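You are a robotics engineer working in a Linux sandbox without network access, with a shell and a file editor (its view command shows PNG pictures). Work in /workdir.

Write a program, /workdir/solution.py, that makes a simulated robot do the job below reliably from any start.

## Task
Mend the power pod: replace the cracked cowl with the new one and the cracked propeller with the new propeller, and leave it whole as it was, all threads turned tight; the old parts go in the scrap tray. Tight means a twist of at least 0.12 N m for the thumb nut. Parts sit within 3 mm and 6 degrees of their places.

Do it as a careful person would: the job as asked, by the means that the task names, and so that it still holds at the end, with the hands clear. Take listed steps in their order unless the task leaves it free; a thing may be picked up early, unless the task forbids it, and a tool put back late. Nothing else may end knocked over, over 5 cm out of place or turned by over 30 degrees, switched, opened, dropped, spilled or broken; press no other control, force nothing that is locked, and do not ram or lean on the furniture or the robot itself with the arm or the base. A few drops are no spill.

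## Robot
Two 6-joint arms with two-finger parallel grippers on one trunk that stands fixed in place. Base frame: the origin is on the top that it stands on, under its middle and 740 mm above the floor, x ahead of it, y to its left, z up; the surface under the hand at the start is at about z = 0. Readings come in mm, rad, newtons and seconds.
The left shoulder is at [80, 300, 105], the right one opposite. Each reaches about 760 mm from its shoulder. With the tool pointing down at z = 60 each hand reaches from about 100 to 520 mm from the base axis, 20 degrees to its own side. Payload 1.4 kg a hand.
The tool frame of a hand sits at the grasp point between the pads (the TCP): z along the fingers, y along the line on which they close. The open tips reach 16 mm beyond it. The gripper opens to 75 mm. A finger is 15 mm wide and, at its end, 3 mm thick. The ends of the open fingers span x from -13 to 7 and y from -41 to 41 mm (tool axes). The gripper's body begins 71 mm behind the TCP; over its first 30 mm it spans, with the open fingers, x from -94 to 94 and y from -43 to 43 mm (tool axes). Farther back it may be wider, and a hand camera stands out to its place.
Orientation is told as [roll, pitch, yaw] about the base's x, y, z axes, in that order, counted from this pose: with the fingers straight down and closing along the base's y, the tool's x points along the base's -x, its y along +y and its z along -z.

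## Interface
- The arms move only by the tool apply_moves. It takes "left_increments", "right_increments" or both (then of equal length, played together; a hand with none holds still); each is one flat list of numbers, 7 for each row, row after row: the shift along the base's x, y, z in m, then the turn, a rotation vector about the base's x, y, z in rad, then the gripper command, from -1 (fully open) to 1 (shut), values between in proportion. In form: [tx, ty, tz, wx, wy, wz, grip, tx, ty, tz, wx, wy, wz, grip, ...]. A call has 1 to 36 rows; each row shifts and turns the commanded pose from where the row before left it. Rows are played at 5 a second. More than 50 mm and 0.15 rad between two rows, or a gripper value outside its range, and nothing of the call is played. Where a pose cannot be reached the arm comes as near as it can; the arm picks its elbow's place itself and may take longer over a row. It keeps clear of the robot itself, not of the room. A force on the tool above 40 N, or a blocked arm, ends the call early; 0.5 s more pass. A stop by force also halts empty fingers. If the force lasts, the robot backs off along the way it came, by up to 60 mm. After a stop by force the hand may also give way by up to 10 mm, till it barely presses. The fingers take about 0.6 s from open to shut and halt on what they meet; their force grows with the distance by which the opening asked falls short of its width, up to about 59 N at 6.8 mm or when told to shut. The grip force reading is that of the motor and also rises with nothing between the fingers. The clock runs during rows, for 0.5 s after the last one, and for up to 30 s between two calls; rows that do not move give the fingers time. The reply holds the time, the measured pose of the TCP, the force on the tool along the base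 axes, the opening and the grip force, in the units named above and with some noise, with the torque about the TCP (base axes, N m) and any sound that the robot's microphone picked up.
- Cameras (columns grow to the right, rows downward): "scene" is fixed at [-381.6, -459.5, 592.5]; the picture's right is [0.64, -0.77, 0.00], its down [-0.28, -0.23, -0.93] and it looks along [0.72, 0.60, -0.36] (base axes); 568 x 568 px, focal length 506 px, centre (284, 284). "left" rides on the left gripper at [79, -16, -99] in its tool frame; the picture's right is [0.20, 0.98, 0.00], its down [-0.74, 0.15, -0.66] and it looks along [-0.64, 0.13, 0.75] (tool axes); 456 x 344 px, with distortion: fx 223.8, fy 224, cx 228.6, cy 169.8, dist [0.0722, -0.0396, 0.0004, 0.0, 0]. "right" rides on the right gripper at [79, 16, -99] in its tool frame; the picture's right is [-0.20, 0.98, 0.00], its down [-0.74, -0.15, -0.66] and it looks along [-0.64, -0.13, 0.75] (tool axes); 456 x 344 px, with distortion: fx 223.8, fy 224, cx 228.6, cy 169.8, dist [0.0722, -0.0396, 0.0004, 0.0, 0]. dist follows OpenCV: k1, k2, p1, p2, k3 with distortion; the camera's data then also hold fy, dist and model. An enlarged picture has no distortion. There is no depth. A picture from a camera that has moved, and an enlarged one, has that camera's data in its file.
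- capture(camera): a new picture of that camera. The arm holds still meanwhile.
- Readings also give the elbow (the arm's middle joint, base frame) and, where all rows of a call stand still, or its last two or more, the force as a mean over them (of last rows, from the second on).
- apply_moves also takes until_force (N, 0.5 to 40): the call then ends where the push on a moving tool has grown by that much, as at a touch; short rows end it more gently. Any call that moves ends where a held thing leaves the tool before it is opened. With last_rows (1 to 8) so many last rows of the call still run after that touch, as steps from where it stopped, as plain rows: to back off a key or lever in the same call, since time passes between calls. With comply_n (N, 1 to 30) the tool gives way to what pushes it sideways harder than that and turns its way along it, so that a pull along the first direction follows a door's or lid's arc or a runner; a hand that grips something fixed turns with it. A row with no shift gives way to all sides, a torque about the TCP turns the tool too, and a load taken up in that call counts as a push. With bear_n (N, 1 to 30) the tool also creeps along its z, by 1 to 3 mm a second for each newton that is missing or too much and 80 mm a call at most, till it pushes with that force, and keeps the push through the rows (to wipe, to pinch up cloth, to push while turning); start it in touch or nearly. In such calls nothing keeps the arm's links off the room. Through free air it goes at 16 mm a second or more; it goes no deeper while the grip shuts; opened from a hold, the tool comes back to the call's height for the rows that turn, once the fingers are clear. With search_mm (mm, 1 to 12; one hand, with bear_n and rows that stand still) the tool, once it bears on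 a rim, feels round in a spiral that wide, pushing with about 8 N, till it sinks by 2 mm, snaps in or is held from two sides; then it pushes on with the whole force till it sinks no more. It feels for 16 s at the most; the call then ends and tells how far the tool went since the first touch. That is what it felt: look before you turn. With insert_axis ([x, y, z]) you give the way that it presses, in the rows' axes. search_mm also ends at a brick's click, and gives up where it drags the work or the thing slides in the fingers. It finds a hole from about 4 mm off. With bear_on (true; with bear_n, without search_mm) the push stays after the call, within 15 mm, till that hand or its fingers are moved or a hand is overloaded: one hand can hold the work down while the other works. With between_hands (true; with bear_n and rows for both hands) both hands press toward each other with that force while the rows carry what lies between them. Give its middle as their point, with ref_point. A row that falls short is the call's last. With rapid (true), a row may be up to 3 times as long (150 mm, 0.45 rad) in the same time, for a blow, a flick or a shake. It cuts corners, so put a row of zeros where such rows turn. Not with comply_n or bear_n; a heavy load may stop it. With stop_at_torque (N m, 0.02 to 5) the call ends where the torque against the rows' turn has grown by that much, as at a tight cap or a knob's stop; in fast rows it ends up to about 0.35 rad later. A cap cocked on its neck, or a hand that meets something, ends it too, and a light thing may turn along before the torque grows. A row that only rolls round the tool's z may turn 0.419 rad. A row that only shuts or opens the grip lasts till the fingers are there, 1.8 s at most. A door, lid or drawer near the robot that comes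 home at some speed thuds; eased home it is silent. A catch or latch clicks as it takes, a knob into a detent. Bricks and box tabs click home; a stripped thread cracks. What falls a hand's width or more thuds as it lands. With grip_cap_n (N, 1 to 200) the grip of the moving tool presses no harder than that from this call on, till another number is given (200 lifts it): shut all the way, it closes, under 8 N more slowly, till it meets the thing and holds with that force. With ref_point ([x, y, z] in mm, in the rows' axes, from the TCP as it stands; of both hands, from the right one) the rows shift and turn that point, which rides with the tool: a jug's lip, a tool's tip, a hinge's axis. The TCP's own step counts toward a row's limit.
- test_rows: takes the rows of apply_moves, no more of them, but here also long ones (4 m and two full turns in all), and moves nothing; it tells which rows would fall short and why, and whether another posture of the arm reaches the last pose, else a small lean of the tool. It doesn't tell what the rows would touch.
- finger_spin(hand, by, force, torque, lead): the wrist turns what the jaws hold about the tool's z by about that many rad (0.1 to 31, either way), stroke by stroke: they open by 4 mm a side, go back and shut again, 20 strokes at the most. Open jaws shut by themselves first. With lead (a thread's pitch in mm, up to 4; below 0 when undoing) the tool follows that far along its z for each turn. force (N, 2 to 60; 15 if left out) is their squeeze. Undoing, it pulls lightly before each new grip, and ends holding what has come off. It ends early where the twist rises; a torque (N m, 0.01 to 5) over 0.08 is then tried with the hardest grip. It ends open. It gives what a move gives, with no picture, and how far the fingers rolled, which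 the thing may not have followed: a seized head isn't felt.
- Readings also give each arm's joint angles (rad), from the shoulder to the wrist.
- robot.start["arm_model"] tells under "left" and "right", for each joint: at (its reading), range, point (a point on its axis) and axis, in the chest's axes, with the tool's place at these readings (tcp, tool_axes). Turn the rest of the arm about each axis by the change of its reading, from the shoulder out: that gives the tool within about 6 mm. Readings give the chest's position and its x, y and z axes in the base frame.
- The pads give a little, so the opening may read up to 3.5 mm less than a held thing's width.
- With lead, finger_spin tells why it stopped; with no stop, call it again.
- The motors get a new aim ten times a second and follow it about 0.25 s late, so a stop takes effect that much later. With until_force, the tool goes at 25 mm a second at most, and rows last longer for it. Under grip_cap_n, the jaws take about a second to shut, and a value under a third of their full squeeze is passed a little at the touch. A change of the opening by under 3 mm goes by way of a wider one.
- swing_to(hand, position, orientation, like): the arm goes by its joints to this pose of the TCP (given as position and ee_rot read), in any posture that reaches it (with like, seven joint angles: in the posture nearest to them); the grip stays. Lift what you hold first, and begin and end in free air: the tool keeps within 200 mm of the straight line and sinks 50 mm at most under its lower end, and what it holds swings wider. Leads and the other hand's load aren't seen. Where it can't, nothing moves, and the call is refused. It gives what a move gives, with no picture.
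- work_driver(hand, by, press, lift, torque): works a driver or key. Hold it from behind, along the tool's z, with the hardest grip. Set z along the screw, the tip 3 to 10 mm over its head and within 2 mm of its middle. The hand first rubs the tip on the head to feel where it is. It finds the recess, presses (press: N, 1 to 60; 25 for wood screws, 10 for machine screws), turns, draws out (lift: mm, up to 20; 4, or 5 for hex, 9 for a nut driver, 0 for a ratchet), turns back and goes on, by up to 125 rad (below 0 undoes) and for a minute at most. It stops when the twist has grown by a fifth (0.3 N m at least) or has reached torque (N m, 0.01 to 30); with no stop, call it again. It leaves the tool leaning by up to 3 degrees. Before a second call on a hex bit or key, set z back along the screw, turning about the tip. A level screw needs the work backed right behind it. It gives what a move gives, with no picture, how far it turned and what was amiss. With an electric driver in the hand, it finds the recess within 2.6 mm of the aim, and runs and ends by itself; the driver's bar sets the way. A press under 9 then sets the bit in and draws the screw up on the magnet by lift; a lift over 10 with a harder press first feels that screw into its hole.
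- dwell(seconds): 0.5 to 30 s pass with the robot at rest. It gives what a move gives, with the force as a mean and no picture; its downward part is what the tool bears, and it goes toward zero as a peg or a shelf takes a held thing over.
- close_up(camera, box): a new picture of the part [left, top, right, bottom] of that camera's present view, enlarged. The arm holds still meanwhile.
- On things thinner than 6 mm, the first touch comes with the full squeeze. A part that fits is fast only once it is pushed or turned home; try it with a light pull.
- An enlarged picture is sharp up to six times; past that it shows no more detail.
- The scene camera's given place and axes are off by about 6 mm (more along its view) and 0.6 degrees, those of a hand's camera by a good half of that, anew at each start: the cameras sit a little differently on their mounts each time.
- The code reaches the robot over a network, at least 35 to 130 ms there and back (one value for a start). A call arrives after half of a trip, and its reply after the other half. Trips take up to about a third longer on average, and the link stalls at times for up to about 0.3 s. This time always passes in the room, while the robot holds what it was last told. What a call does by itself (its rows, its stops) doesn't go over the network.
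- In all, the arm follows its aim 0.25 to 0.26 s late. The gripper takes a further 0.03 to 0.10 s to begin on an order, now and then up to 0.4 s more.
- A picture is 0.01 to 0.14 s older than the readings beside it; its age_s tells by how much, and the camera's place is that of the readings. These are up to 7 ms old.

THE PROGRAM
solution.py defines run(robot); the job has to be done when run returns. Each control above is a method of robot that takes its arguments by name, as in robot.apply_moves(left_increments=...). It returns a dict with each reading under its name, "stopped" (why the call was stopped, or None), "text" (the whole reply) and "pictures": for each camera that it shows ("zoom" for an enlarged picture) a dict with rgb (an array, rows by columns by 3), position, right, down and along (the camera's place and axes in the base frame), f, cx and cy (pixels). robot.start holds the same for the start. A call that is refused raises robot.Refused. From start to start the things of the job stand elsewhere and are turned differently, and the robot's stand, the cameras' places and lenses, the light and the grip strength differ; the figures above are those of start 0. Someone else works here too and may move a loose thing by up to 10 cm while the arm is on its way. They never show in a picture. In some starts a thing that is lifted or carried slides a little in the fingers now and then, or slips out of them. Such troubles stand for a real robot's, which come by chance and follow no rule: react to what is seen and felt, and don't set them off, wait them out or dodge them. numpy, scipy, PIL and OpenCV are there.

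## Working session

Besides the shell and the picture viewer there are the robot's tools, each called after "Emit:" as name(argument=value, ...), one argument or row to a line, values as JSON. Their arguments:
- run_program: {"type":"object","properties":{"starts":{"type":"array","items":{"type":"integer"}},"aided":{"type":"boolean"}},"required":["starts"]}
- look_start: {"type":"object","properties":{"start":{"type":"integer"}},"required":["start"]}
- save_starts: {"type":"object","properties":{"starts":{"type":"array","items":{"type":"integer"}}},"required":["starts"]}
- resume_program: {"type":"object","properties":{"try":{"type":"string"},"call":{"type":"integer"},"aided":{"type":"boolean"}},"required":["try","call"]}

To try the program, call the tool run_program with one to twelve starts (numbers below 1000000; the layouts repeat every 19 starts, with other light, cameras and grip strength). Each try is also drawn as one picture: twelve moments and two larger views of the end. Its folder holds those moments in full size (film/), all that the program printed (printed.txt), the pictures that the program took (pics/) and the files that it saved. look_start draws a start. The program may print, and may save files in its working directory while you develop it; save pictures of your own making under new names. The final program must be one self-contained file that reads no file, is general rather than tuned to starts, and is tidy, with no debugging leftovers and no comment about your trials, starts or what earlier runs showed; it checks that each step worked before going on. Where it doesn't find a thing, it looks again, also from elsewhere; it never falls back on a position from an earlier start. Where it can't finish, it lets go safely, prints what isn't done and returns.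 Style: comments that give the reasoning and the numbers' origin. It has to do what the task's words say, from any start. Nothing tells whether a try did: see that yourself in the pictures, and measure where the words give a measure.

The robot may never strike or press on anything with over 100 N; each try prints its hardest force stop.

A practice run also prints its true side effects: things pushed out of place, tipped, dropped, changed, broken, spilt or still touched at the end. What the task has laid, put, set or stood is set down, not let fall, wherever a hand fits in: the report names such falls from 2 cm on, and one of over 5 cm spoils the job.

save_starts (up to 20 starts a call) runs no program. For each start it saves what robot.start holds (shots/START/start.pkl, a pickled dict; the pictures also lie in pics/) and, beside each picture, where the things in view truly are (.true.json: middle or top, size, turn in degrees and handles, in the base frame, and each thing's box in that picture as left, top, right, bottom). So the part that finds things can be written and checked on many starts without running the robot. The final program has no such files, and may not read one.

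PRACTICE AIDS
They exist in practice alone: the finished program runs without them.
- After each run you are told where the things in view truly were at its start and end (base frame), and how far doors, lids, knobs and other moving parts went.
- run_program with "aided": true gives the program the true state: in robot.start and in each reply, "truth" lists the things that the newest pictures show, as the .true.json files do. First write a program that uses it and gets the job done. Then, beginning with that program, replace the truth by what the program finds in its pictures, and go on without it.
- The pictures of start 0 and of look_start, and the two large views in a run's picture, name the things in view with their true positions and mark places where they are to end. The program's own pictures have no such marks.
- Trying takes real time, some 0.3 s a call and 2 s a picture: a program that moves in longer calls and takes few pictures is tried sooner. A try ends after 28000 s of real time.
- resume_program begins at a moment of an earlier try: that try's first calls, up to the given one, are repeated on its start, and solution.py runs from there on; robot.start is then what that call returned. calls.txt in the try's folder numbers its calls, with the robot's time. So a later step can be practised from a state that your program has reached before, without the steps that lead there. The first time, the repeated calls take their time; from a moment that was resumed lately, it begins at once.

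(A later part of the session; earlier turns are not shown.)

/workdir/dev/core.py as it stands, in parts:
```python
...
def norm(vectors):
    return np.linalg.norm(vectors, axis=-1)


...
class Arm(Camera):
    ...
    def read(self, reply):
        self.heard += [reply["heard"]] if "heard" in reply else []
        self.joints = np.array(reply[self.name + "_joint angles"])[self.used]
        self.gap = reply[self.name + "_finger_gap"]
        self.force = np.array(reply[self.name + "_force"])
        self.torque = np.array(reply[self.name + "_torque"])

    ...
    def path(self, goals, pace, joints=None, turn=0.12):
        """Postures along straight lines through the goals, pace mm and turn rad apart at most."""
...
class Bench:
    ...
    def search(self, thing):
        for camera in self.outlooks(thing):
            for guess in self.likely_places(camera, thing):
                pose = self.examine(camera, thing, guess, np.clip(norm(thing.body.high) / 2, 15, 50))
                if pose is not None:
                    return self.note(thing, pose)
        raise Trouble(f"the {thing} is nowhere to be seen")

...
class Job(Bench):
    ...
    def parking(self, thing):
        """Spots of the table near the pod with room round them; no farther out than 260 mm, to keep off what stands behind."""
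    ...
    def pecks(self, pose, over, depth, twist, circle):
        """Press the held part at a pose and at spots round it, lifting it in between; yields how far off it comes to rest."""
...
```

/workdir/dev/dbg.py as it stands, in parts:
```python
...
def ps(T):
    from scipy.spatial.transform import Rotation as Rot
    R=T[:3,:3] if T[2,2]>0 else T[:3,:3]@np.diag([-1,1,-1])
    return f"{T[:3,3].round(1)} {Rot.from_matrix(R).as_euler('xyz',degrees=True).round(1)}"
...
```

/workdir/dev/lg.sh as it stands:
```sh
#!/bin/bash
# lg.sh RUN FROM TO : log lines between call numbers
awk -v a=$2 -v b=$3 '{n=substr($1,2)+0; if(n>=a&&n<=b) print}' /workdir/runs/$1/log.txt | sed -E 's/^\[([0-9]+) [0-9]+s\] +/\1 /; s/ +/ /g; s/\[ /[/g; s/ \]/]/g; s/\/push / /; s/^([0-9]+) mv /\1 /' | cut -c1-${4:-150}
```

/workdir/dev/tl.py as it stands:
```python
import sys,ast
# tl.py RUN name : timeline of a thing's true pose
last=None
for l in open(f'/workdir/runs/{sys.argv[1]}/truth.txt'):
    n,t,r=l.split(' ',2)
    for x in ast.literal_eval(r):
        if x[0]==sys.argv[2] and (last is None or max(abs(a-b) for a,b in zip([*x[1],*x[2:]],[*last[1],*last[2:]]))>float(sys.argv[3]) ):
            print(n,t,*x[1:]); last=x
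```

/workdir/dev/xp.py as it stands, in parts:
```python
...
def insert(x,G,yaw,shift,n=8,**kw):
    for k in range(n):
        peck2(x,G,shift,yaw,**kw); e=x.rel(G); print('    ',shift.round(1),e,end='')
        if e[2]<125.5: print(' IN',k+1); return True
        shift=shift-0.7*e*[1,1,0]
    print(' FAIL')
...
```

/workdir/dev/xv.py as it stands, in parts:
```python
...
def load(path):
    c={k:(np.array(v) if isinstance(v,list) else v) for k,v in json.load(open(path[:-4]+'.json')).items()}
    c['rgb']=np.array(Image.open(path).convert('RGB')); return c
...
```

View /tmp/m.png

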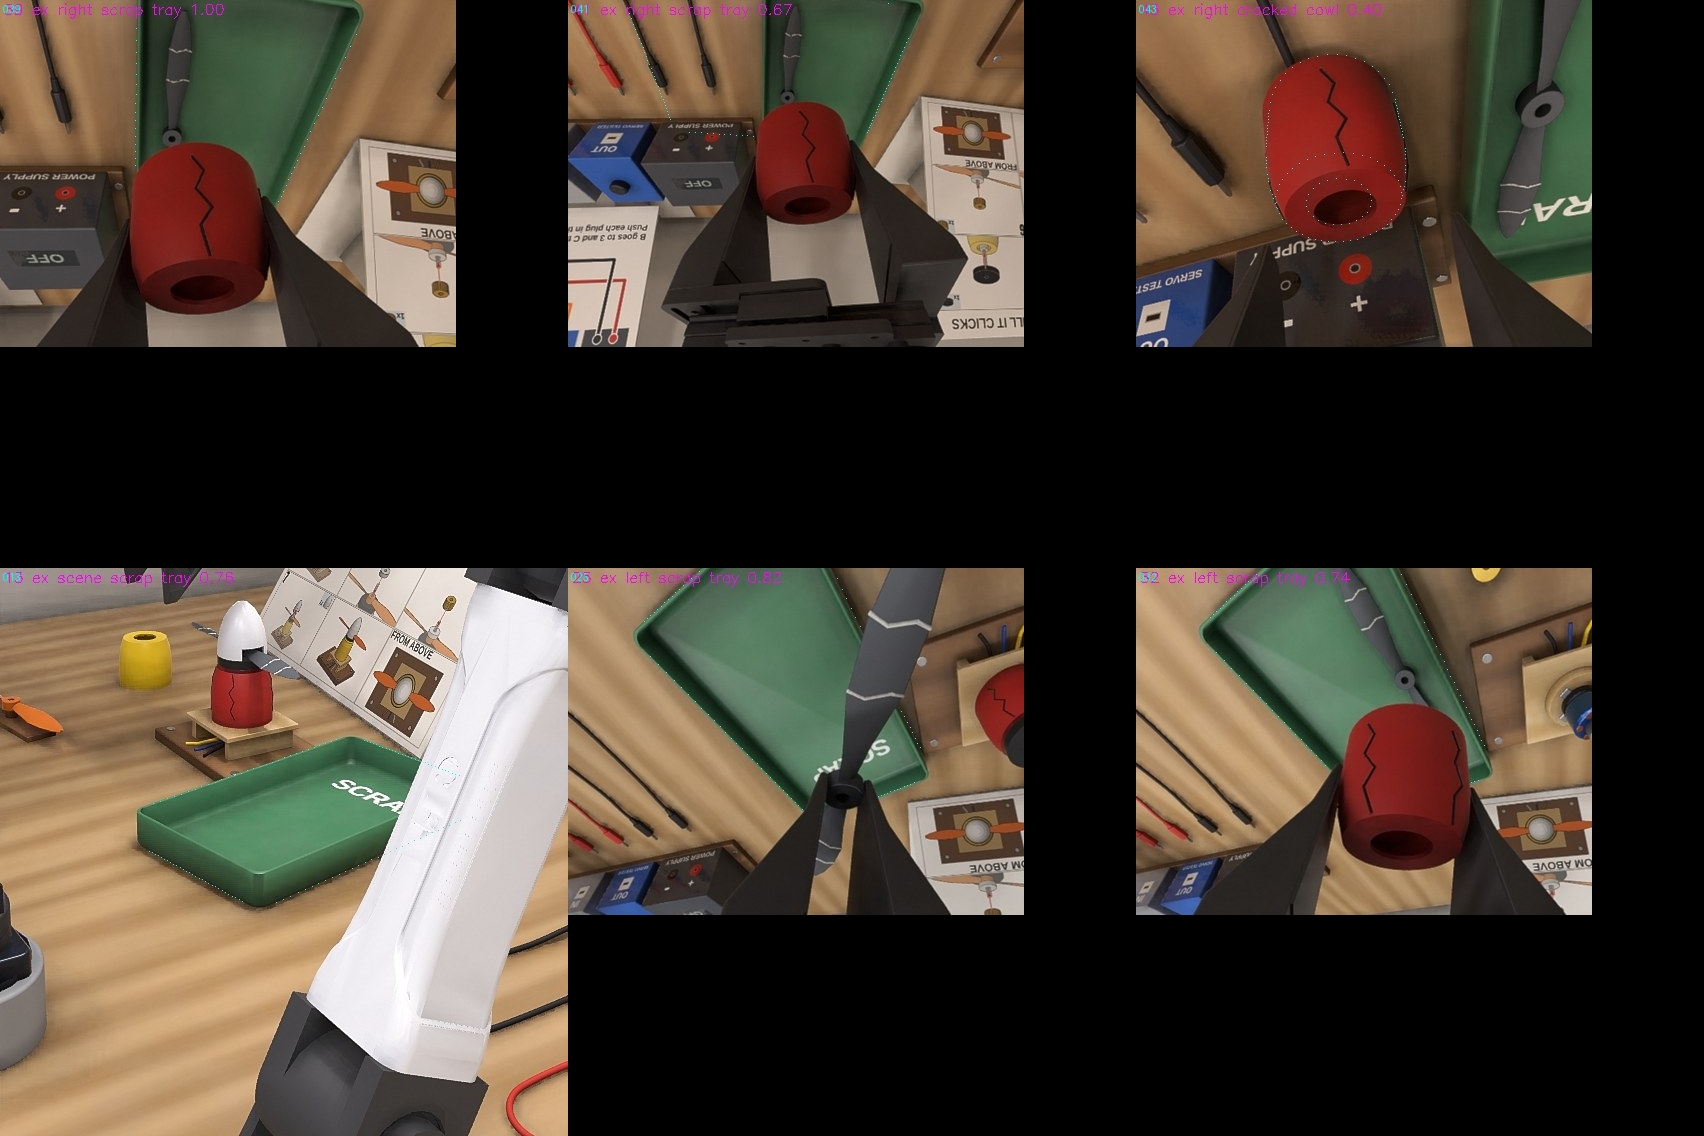

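```bash
cd /workdir; cat > dev/sm.py <<'EOF'
import sys,glob,re,ast,numpy as np
# sm.py PREFIX : per run: troubles, large hold shifts, things that jumped while not held, pecks
for d in sorted(glob.glob(f'/workdir/runs/{sys.argv[1]}_*')):
    L=open(d+'/log.txt').read().splitlines(); out=[]; step=''; pecks={}
    for l in L:
        n=l[1:].split()[0]
        if 'STEP' in l: step=l.split('STEP ')[1].split(' real')[0]
        if 'TROUBLE' in l: out.append(f'{n} T:{l.split("TROUBLE ")[1][:70]}')
        if 'pecks/press' in l: pecks[step.split()[0]]=pecks.get(step.split()[0],0)+1
        if ' hold ' in l:
            s=float(re.search(r'hold (\S+)/',l).group(1)); v=np.array(l.split('d [')[1].strip(' ]').split(),float)
            if np.linalg.norm(v)>4.5 or s<0.55: out.append(f'{n} hold[{step[:14]}] {s} {v}')
        if re.search(r' pod 0\.[0-4]',l): out.append(f'{n} pod '+re.search(r' pod (\S+)',l).group(1))
        if 'likely' in l and step: out.append(f'{n} search '+l.split('likely ')[1].split(' [')[0])
    print(d.split('/')[-1],'pecks',''.join(str(min(v,9)) for v in pecks.values()),'|','; '.join(out)[:int(sys.argv[2]) if len(sys.argv)>2 else 420])
EOF
python3 dev/sm.py 033; n=$(grep "STEP 8" runs/033_start10/log.txt | sed -E 's/^\[([0-9]+).*/\1/'); dev/lg.sh 033_start10 $n $((n+30)) 150; python3 dev/tl.py 033_start10 'new propeller' 0.9 | awk -v n=$n '$1>n && $1<n+30'
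```

```text
033_start10 pecks 113111 | 237 T:the new propeller does not go home
033_start12 pecks 111121 | 
033_start13 pecks 112121 | 254 search left thumb nut
033_start14 pecks 111111 | 239 search left thumb nut
033_start15 pecks 111111 | 169 search right scrap tray; 181 search right cracked cowl; 185 search scene cracked cowl; 187 search right cracked cowl; 193 search right cracked cowl; 197 search right cracked cowl; 203 search right cracked cowl; 209 search right cracked cowl; 215 search right cracked cowl; 220 search right cracked cowl; 222 search right cracked cowl; 224 search right cracked cowl; 227 search left cracked cowl; 229 search left crac
033_start201 pecks 121218 | 168 search right scrap tray; 170 search scene scrap tray
033_start202 pecks 111111 | 97 hold[1 thumb nut on] 0.58 [-0.8  4.2 -2. ]; 253 hold[10 thumb nut o] 0.61 [-3.7  0.2 -3.1]; 326 search left cone
033_start203 pecks 111111 | 151 search left scrap tray; 154 search scene scrap tray
033_start204 pecks 112211 | 
033_start205 pecks 111111 | 170 search right scrap tray; 173 search scene scrap tray; 370 T:the cone cannot be put on as it is held
033_start206 pecks 121113 | 170 search right scrap tray; 172 search scene scrap tray; 273 hold[10 thumb nut o] 0.65 [ 2.5  4.1 -3.3]
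033_start6 pecks  | 123 T:the left hand has no way to get the backplate on the table; 124 T:the left hand has no way to get the backplate on the table; 125 T:the left hand has no way to get the backplate on the table; 126 T:the left hand has no way to get the backplate on the table; 127 T:the left hand has no way to get the backplate on the table; 127 T:the backplate could not be got on the table
217 release/move 5 [368.5 304.1 134.4] [0.4 -1.1 0.5] F [-1.2 -1. -0.7] Tz 0.02 gap 56.8 
217 STEP 8 new propeller on the pod real 538
217 PLAN new propeller on the pod [406.3 545.6 32.8] [0. 0. 111.3]
218 fetch/approach/travel 25 [407.7 546.4 66.2] [-0.3 0.5 111.2] F [1.2 0.5 1.5] Tz 0.02 gap 26.9 
219 fit 41 ex left new propeller 0.86/143 [412.9 543. 19.2] [0.2 -0.1 21.8] d [6.6 -2.7 4.2]
219 -> [412.9 543. 19.2] [0. 0. 21.8] TRUE [413.0, 542.0] z[15.0, 24.0] yaw -68.0 tilt 0
220 fetch/move 4 [414.6 542.9 44.9] [-0. 0.3 111.6] F [-0.3 -0.1 1.] Tz -0.03 gap 26.9 
221 fetch/move 4 [411.9 542. 30.9] [0.5 0.1 111.9] F [2.4 3.6 0.5] Tz 0.03 gap 26.9 
222 fetch/grip 1 [410.9 542.9 31.] [0.5 -0.1 112.] F [-3.7 -4. 0.] Tz 0.02 gap 16.9 
223 fetch/lift 6 [409.5 542.7 53.1] [1.2 -0.2 112.1] F [-0.7 -1. -1.] Tz 0.0 gap 16.9 
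224 put_on/travel 18 [366.3 304.2 157.1] [-0.1 -0. 90.6] F [3.8 0.9 2.7] Tz -0.01 gap 16.9 
225 fit 42 hold 0.80/95 [365.5 304.5 146.] [1.6 -0.5 -0.] d [-0.8 1. 0.7]
225 grasp [-0.2 -0. 10.7] [-1.5 -0.4 90.6] room [365.5 304.5 146.] [1.6 -0.5 -0.] TRUE [367.0, 307.0] z[145.0, 156.0] yaw -90.0 tilt 1
226 fit 43 pod 0.89/201 [366.2 303. -0.4] [-0.1 -0.1 0.] d [-0.9 -0.4 -0.4]
227 pecks/move 4 [368.8 303.7 144.2] [0.7 0.7 91.] F [0.9 0.2 0.9] Tz 0.04 gap 16.9 
228 find_shaft/pecks 2 [366.7 303.4 139.3] [0.5 1.9 90.6] F [1.8 -0.2 1.1] Tz 0.01 gap 16.7 
229 pecks/press 18 [367.5 301.4 138.3] [-1. 2.4 90.] F [0.8 0.8 6.3] Tz -0.03 gap 16.7 
230 find_shaft/pecks 5 [367.8 301.4 141.7] [-0.2 2.5 90.3] F [-1.3 -1. -2.] Tz -0.02 gap 16.7 
231 find_shaft/pecks 2 [366.9 304.7 142.] [0.3 1.4 90.9] F [-0.9 -0.3 -1.1] Tz -0.05 gap 16.7 
232 pecks/press 18 [368.2 305. 130.8] [0.6 1.5 90.5] F [1.9 -0.2 0.6] Tz -0.03 gap 16.7 
233 put_on 6 [368.3 304.5 115.2] [0.4 1.4 90.7] F [1.7 -1.1 2.4] Tz -0.02 gap 16.7 
234 press_home/press 4 [368.4 304.5 114.8] [-0.1 1.3 90.7] F [3.1 0.5 9.6] Tz -0.03 gap 16.7 
235 press_home/press 13 [368.1 304.5 113.2] [-0.9 1.4 90.8] F [-0.1 0.1 10.6] Tz 0.01 gap 16.7 
236 press_home/press 13 [368.3 303.6 113.4] [-1.4 1.4 90.8] F [-0.6 0.6 13.3] Tz 0.0 gap 16.7 
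237 press_home/press 13 [368.5 303.3 113.5] [-1.7 1.5 90.8] F [1.4 1.1 13.9] Tz -0.02 gap 16.7 
237 TROUBLE the new propeller does not go home
237 RECOVER
238 recover 10 [369.5 303.7 142.8] [-1.1 1.5 91.1] F [-0.3 0. -0.7] Tz 0.0 gap 16.7 
239 recover/set_down/travel 15 [270.8 449.5 130.2] [-0.1 0.7 35.1] F [0.2 -0.8 0.6] Tz 0.02 gap 16.7 
240 bare True (array([272.7, 448.9, 0.]), np.float64(31.0))
241 fit 44 hold 0.87/103 [270.8 450.5 119.2] [1.3 -0.1 -55.6] d [0.3 0.3 -0.3]
241 grasp [-0.6 0. 11.] [-2.1 -0.2 90.6] room [270.8 450.5 119.2] [1.3 -0.1 -55.6] TRUE [269.0, 451.0] z[116.0, 127.0] yaw -146.0 tilt 1
242 set_down/move 9 [274.5 448.8 20.4] [0.3 1.8 35.] F [-0.4 -0.5 0.6] Tz -0.01 gap 16.7 
243 set_down/touch_down 5 [274. 448.6 17.2] [0.3 1.8 34.9] F [0.7 0.8 10.5] Tz 0.02 gap 16.7 
244 set_down/release 4 [274.8 448.2 18.] [0.3 2. 34.8] F [-1.2 -1. 1.2] Tz -0.02 gap 16.7 
245 set_down/release/grip 1 [276.5 445.9 18.] [-0.5 1.9 34.8] F [-1.5 0. 2.7] Tz 0.01 gap 26.8 
246 release/move 5 [274.2 449.4 42.1] [0.8 2.3 34.9] F [4.4 1.2 -1.1] Tz 0.04 gap 26.8 
247 fit 45 ex left new propeller 0.94/179 [272.6 448.7 2.3] [-0.5 -0.2 124.9] d [-2.3 0.4 -4.6]
247 -> [272.6 448.7 2.3] [0. 0. -55.1] TRUE [271.0, 447.0] z[0.0, 9.0] yaw -145.0 tilt 0
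222 398.2 [409.0, 541.0, 20.0] -68.0 0
223 400.1 [409.0, 541.0, 42.0] -68.0 0
224 404.3 [367.0, 307.0, 151.0] -90.0 1
227 406.2 [368.0, 304.0, 138.0] -90.0 1
228 407.2 [365.0, 304.0, 132.0] -90.0 2
229 411.5 [366.0, 303.0, 132.0] -91.0 3
230 413.1 [367.0, 303.0, 135.0] -91.0 3
231 414.2 [366.0, 306.0, 135.0] -90.0 2
232 418.4 [367.0, 305.0, 123.0] -90.0 1
233 420.3 [367.0, 305.0, 108.0] -90.0 1
234 421.7 [367.0, 305.0, 108.0] -90.0 2
236 428.2 [367.0, 305.0, 108.0] -90.0 3
238 434.1 [368.0, 305.0, 136.0] -90.0 2
239 437.8 [269.0, 451.0, 121.0] -146.0 1
242 440.5 [272.0, 447.0, 12.0] -146.0 2
243 442.2 [271.0, 447.0, 10.0] -146.0 2
245 444.6 [271.0, 447.0, 5.0] -145.0 0
```

```bash
cd /workdir; n=$(grep "STEP 11" runs/033_start201/log.txt | sed -E 's/^\[([0-9]+).*/\1/'); dev/lg.sh 033_start201 $n 999 140 | grep -v "snap_on/pecks"; python3 dev/tl.py 033_start201 'spinner cone' 0.9 | awk -v n=$n '$1>n+8' | tr '\n' ';'; echo; dev/lg.sh 033_start205 350 371 140;  python3 dev/tl.py 033_start13 'thumb nut' 5 | awk '$1>100 && $1<262';python3 dev/tl.py 033_start14 'thumb nut' 5| awk '$1>100 && $1<250'; python3 dev/tl.py 033_start202 'spinner cone' 5 | awk '$1>60 && $1<330'
```

```text
342 tighten/move 5 [321.6 55.5 160.3] [-0. -6.4 -43.] F [-0.8 -1.4 0.7] Tz 0.02 gap 37.1 
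342 STEP 11 cone on the pod real 776
349 PLAN cone on the pod [310.3 238.8 27.5] [0. -8. -13.7]
350 fetch/approach/travel 15 [311.3 240.3 78.3] [0.4 -8.2 -13.5] F [0.4 -0.5 0.8] Tz 0.02 gap 62.3 
351 fit 58 ex left cone 1.00/73 [311. 238.4 -0.1] [0.2 -0.3 29.1] d [-0.7 -0.1 0.9]
351 -> [311. 238.4 -0.1] [0. 0. 29.1] TRUE [308.0, 239.0] z[0.0, 50.0] yaw -61.0 tilt 0
352 fetch/move 7 [307.5 239.5 35.9] [-0.1 -8. -13.5] F [2.2 0.8 2.6] Tz -0.06 gap 62.3 
353 fetch/move 3 [310.5 238.9 28.9] [-0.1 -8.1 -13.5] F [-0.2 0.2 0.4] Tz 0.01 gap 62.3 
354 fetch/grip 1 [310.2 238. 28.7] [-0.2 -7.9 -13.5] F [0. -0.3 1.6] Tz -0.01 gap 41.8 
355 fetch/lift 10 [310.2 237.8 71.5] [-0.2 -7.6 -13.5] F [0.5 0.8 -2.4] Tz -0.01 gap 41.7 
356 put_on/travel 15 [319.9 54.5 172.8] [-0.5 -8.4 -42.6] F [1.2 -0.2 0.1] Tz -0.01 gap 41.7 
357 fit 59 hold 0.75/55 [322.5 52. 141.6] [0.3 -1. -1.4] d [2.2 -1.8 -2.4]
357 grasp [1.2 -0.1 31.5] [-6.2 4.9 -41.4] room [322.5 52. 141.6] [0.3 -1. -1.4] TRUE [317.0, 54.0] z[144.0, 194.0] yaw -90.0 tilt 0
358 fit 60 pod 0.78/215 [320.4 55. 0.1] [0. 0. 0.2] d [-0.3 0.2 0.1]
359 pecks/move 9 [317.5 57.5 131.9] [-1.1 -6.8 -41.2] F [-3.1 3.2 -2.8] Tz -0.09 gap 41.7 
361 pecks/press 4 [320. 57.4 128.1] [-1.3 -8.1 -40.8] F [1.6 -2. 3.] Tz -0.02 gap 41.7 
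364 pecks/press 4 [318.1 57.8 127.9] [-1.4 -7.9 -40.7] F [2.8 -1.7 2.9] Tz -0.05 gap 41.7 
367 pecks/press 4 [319.3 57.4 127.9] [-1.5 -7.6 -40.7] F [0.6 -1.3 4.6] Tz 0.04 gap 41.7 
370 pecks/press 4 [317.5 58.7 128.3] [-1.3 -8.3 -41.] F [4.2 -4.5 6.1] Tz -0.06 gap 41.7 
372 pecks/move 7 [319.8 57.9 165.4] [-1.3 -7.7 -41.] F [-2.2 1.7 -1.2] Tz 0.02 gap 41.7 
373 fit 61 hold 0.79/59 [321.9 54.4 134.1] [0.1 0.2 0.6] d [0.4 -0.9 0.1]
373 grasp [1.1 -0.1 31.7] [-6.4 5.1 -42.] room [321.9 54.4 134.1] [0.1 0.2 0.6] TRUE [317.0, 57.0] z[136.0, 187.0] yaw -88.0 tilt 1
374 fit 62 pod 0.84/198 [320.2 54.3 -0.] [0.1 0.1 0.1] d [-0.5 -0.5 -0.]
375 pecks/move 8 [318.6 57.7 134.2] [-1.6 -7.2 -41.2] F [2.2 -2.6 2.2] Tz -0.01 gap 41.7 
377 pecks/press 4 [317.7 56.7 128.] [-1.7 -8.6 -41.4] F [3.3 -2.5 5.3] Tz 0.01 gap 41.7 
380 pecks/press 4 [318.8 58.7 128.1] [-1.1 -8.2 -41.4] F [1. -1.4 3.6] Tz 0.0 gap 41.7 
383 pecks/press 4 [318.5 57.5 127.5] [-1.3 -8.1 -41.4] F [-3.7 2. 0.5] Tz 0.05 gap 41.7 
386 pecks/press 4 [320.9 55.3 128.2] [-1.3 -8.4 -41.4] F [1.8 -1.8 4.8] Tz 0.03 gap 41.4 {'heard': 'snap'}
387 put_on/release 3 [321.1 55.5 128.1] [-1.1 -8.3 -41.4] F [-2.7 1.9 -0.2] Tz 0.0 gap 41.4 
388 put_on/release/grip 1 [321.2 55.5 127.9] [-1.1 -8.2 -41.4] F [-1.5 0.5 -0.5] Tz 0.04 gap 57.7 
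389 release/move 7 [321.8 56.2 175.6] [-1.1 -8.6 -41.4] F [-2.2 1.7 -2.] Tz 0.02 gap 57.7 
389 RECOVER
390 leave/recover/grip 1 [322. 56. 175.2] [-1.1 -8.4 -41.4] F [-1.5 1.4 -0.8] Tz 0.02 gap 67.3 
391 leave/withdraw/travel 17 [250.7 388.4 193.8] [0.2 -9.9 25.] F [0.5 0.1 0.1] Tz 0.05 gap 74.7 
391 END real 854
354 605.4 [308.0, 240.0, 25.0] -60.0 0;355 608.0 [308.0, 239.0, 67.0] -61.0 1;356 611.6 [317.0, 54.0, 169.0] -90.0 0;359 614.4 [315.0, 58.0, 128.0] -88.0 1;360 615.4 [316.0, 57.0, 129.0] -88.0 1;361 616.8 [316.0, 57.0, 124.0] -88.0 1;362 618.4 [316.0, 57.0, 129.0] -88.0 1;363 619.3 [315.0, 57.0, 130.0] -88.0 1;364 620.7 [314.0, 58.0, 124.0] -88.0 1;365 622.3 [316.0, 57.0, 134.0] -88.0 1;366 623.5 [316.0, 57.0, 130.0] -88.0 1;367 624.9 [315.0, 58.0, 124.0] -88.0 1;368 626.4 [316.0, 57.0, 131.0] -88.0 1;369 627.4 [315.0, 58.0, 129.0] -88.0 1;370 628.8 [314.0, 59.0, 124.0] -88.0 1;371 630.4 [315.0, 58.0, 131.0] -88.0 1;372 632.4 [317.0, 57.0, 162.0] -88.0 1;375 635.0 [315.0, 58.0, 129.0] -88.0 1;376 636.0 [315.0, 57.0, 129.0] -88.0 1;377 637.3 [314.0, 57.0, 124.0] -88.0 1;378 638.9 [315.0, 57.0, 132.0] -88.0 1;379 640.1 [315.0, 58.0, 130.0] -88.0 0;380 641.5 [315.0, 58.0, 124.0] -88.0 0;381 643.1 [315.0, 58.0, 130.0] -88.0 0;382 644.1 [315.0, 57.0, 129.0] -88.0 1;383 645.4 [315.0, 57.0, 124.0] -88.0 0;384 647.0 [315.0, 57.0, 131.0] -88.0 0;385 648.2 [316.0, 56.0, 129.0] -88.0 0;386 649.6 [317.0, 55.0, 124.0] -88.0 0;
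350 tighten 2 [318.4 55.8 132.2] [0.3 0.4 54.1] F [-0.5 1.5 0.3] Tz 0.06 gap 20.1 
351 tighten 6 [317.6 59.2 133.] [0.2 -0.8 -43.3] F [-4.4 3.8 -2.9] Tz 0.1 gap 37.3 
352 tighten/move 5 [317.8 56.4 157.8] [-0. -4.2 -43.5] F [0.5 0.3 -2.] Tz -0.03 gap 37.3 
352 STEP 11 cone on the pod real 835
364 PLAN cone on the pod [148.8 57.9 29.4] [0. -4. -69.9]
365 fetch/approach/travel 15 [148.1 58. 83.3] [-0.2 -5.2 -70.1] F [0.5 0. -0.2] Tz -0.06 gap 62.0 
366 fit 61 ex left cone 0.94/64 [149.8 58.7 2.3] [0.3 -0. 153.7] d [0.8 1.5 1.1]
366 -> [149.8 58.7 2.3] [0. 0. 153.7] TRUE [147.0, 59.0] z[0.0, 50.0] yaw -117.0 tilt 0
367 fetch/move 7 [148.8 58.3 36.6] [-0.1 -3.6 -69.8] F [-0.6 -1.2 0.7] Tz -0.02 gap 62.0 
368 fetch/move 3 [149.3 58.3 30.2] [-0.1 -3.8 -69.6] F [0.4 -0.8 0.8] Tz 0.01 gap 62.0 
369 fetch/grip 1 [149.3 59. 29.8] [-0.1 -3.6 -69.7] F [-0.5 -1.1 -0.3] Tz 0.02 gap 42.3 
370 fetch/lift 9 [150. 59.6 73.3] [-0.1 -3.3 -69.6] F [-0.1 0.5 -1.4] Tz 0.0 gap 42.3 
370 TROUBLE the cone cannot be put on as it is held
370 RECOVER
101 186.1 [214.0, 439.0, 6.0] -63.0 1
252 436.6 [251.0, 492.0, 6.0] -63.0 0
253 439.4 [269.0, 517.0, 6.0] -69.0 0
237 402.2 [275.0, 377.0, 6.0] 78.0 0
248 416.1 [277.0, 379.0, 33.0] 78.0 0
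249 420.7 [369.0, 307.0, 148.0] 0.0 2
245 406.8 [276.0, 413.0, 25.0] -68.0 0
```

```bash
cd /workdir/dev; cat > /tmp/d.py <<'EOF'
import sys,pickle; sys.path.insert(0,'/workdir/dev')
import harness; from core import *; from dbg import ps
J=pickle.load(open('/workdir/runs/033_start6/state4.pkl','rb'))
for t in J.things: print(t,t.place,None if t.pose is None else ps(t.pose))
print(J.cluttered, np.degrees(J.arm.errors[:6]))
print([p[:2,3].round() for p in J.parking(J.backplate)])
EOF
python3 /tmp/d.py; grep -c . ../runs/033_start6/calls.txt; sed -n 120,128p ../runs/033_start6/calls.txt | cut -c1-200; grep "bare\|PLAN" ../runs/033_start6/log.txt | cut -c1-130
```

```text
cone on the table [166.  508.4   3.3] [  0.   0. -39.]
thumb nut on the table [267.6 325.5  -0. ] [  0.    0.  -34.3]
washer on the table [268.6 274.2  -1.5] [  0.    0.  -88.8]
cracked propeller in the scrap tray [283.3 100.4   4.3] [   0.     0.  -105.3]
backplate on the pod [366.8 303.5  91. ] [ 0.   0.  -1.2]
cracked cowl on the pod [366.8 303.5  36. ] [ 0.   0.  -1.2]
new cowl on the table [378.  476.1   0. ] [  0.    0.  -43.4]
new propeller on the table [248.5 443.1  15. ] [  0.   0. -24.]
scrap tray on the table [294.3 137.7   0. ] [ 0.  0. 75.]
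[] [ 0.  -0.4 -0.6  1.9 -1.  -2.3]
[]
129
120 208.8 s apply_moves
121 209.8 s apply_moves
122 211.3 s apply_moves
123 211.4 s close_up
124 214.2 s apply_moves
125 215.2 s apply_moves
126 216.3 s apply_moves
127 217.5 s apply_moves
128 218.6 s apply_moves
[23 21s] PLAN cone on the table [366.8 303.5 126.8] [  0.    0.  100.7]
[32 43s]   bare True (array([166.7, 509.4,   0. ]), np.float64(45.1))
[82 151s]   bare True (array([268.4, 325.6,   0. ]), np.float64(32.55))
[90 158s] PLAN washer on the table [366.8 303.5 125.8] [0.  0.  0.7]
[99 173s]   bare True (array([268.4, 274.4,   0. ]), np.float64(33.5))
[106 181s] PLAN cracked propeller in the scrap tray [366.8 300.6 116.8] [  0.  -16.   88.8]
[123 211s] PLAN backplate on the table None
[124 214s] PLAN backplate on the table None
[125 215s] PLAN backplate on the table None
[126 216s] PLAN backplate on the table None
[127 218s] PLAN backplate on the table None
```

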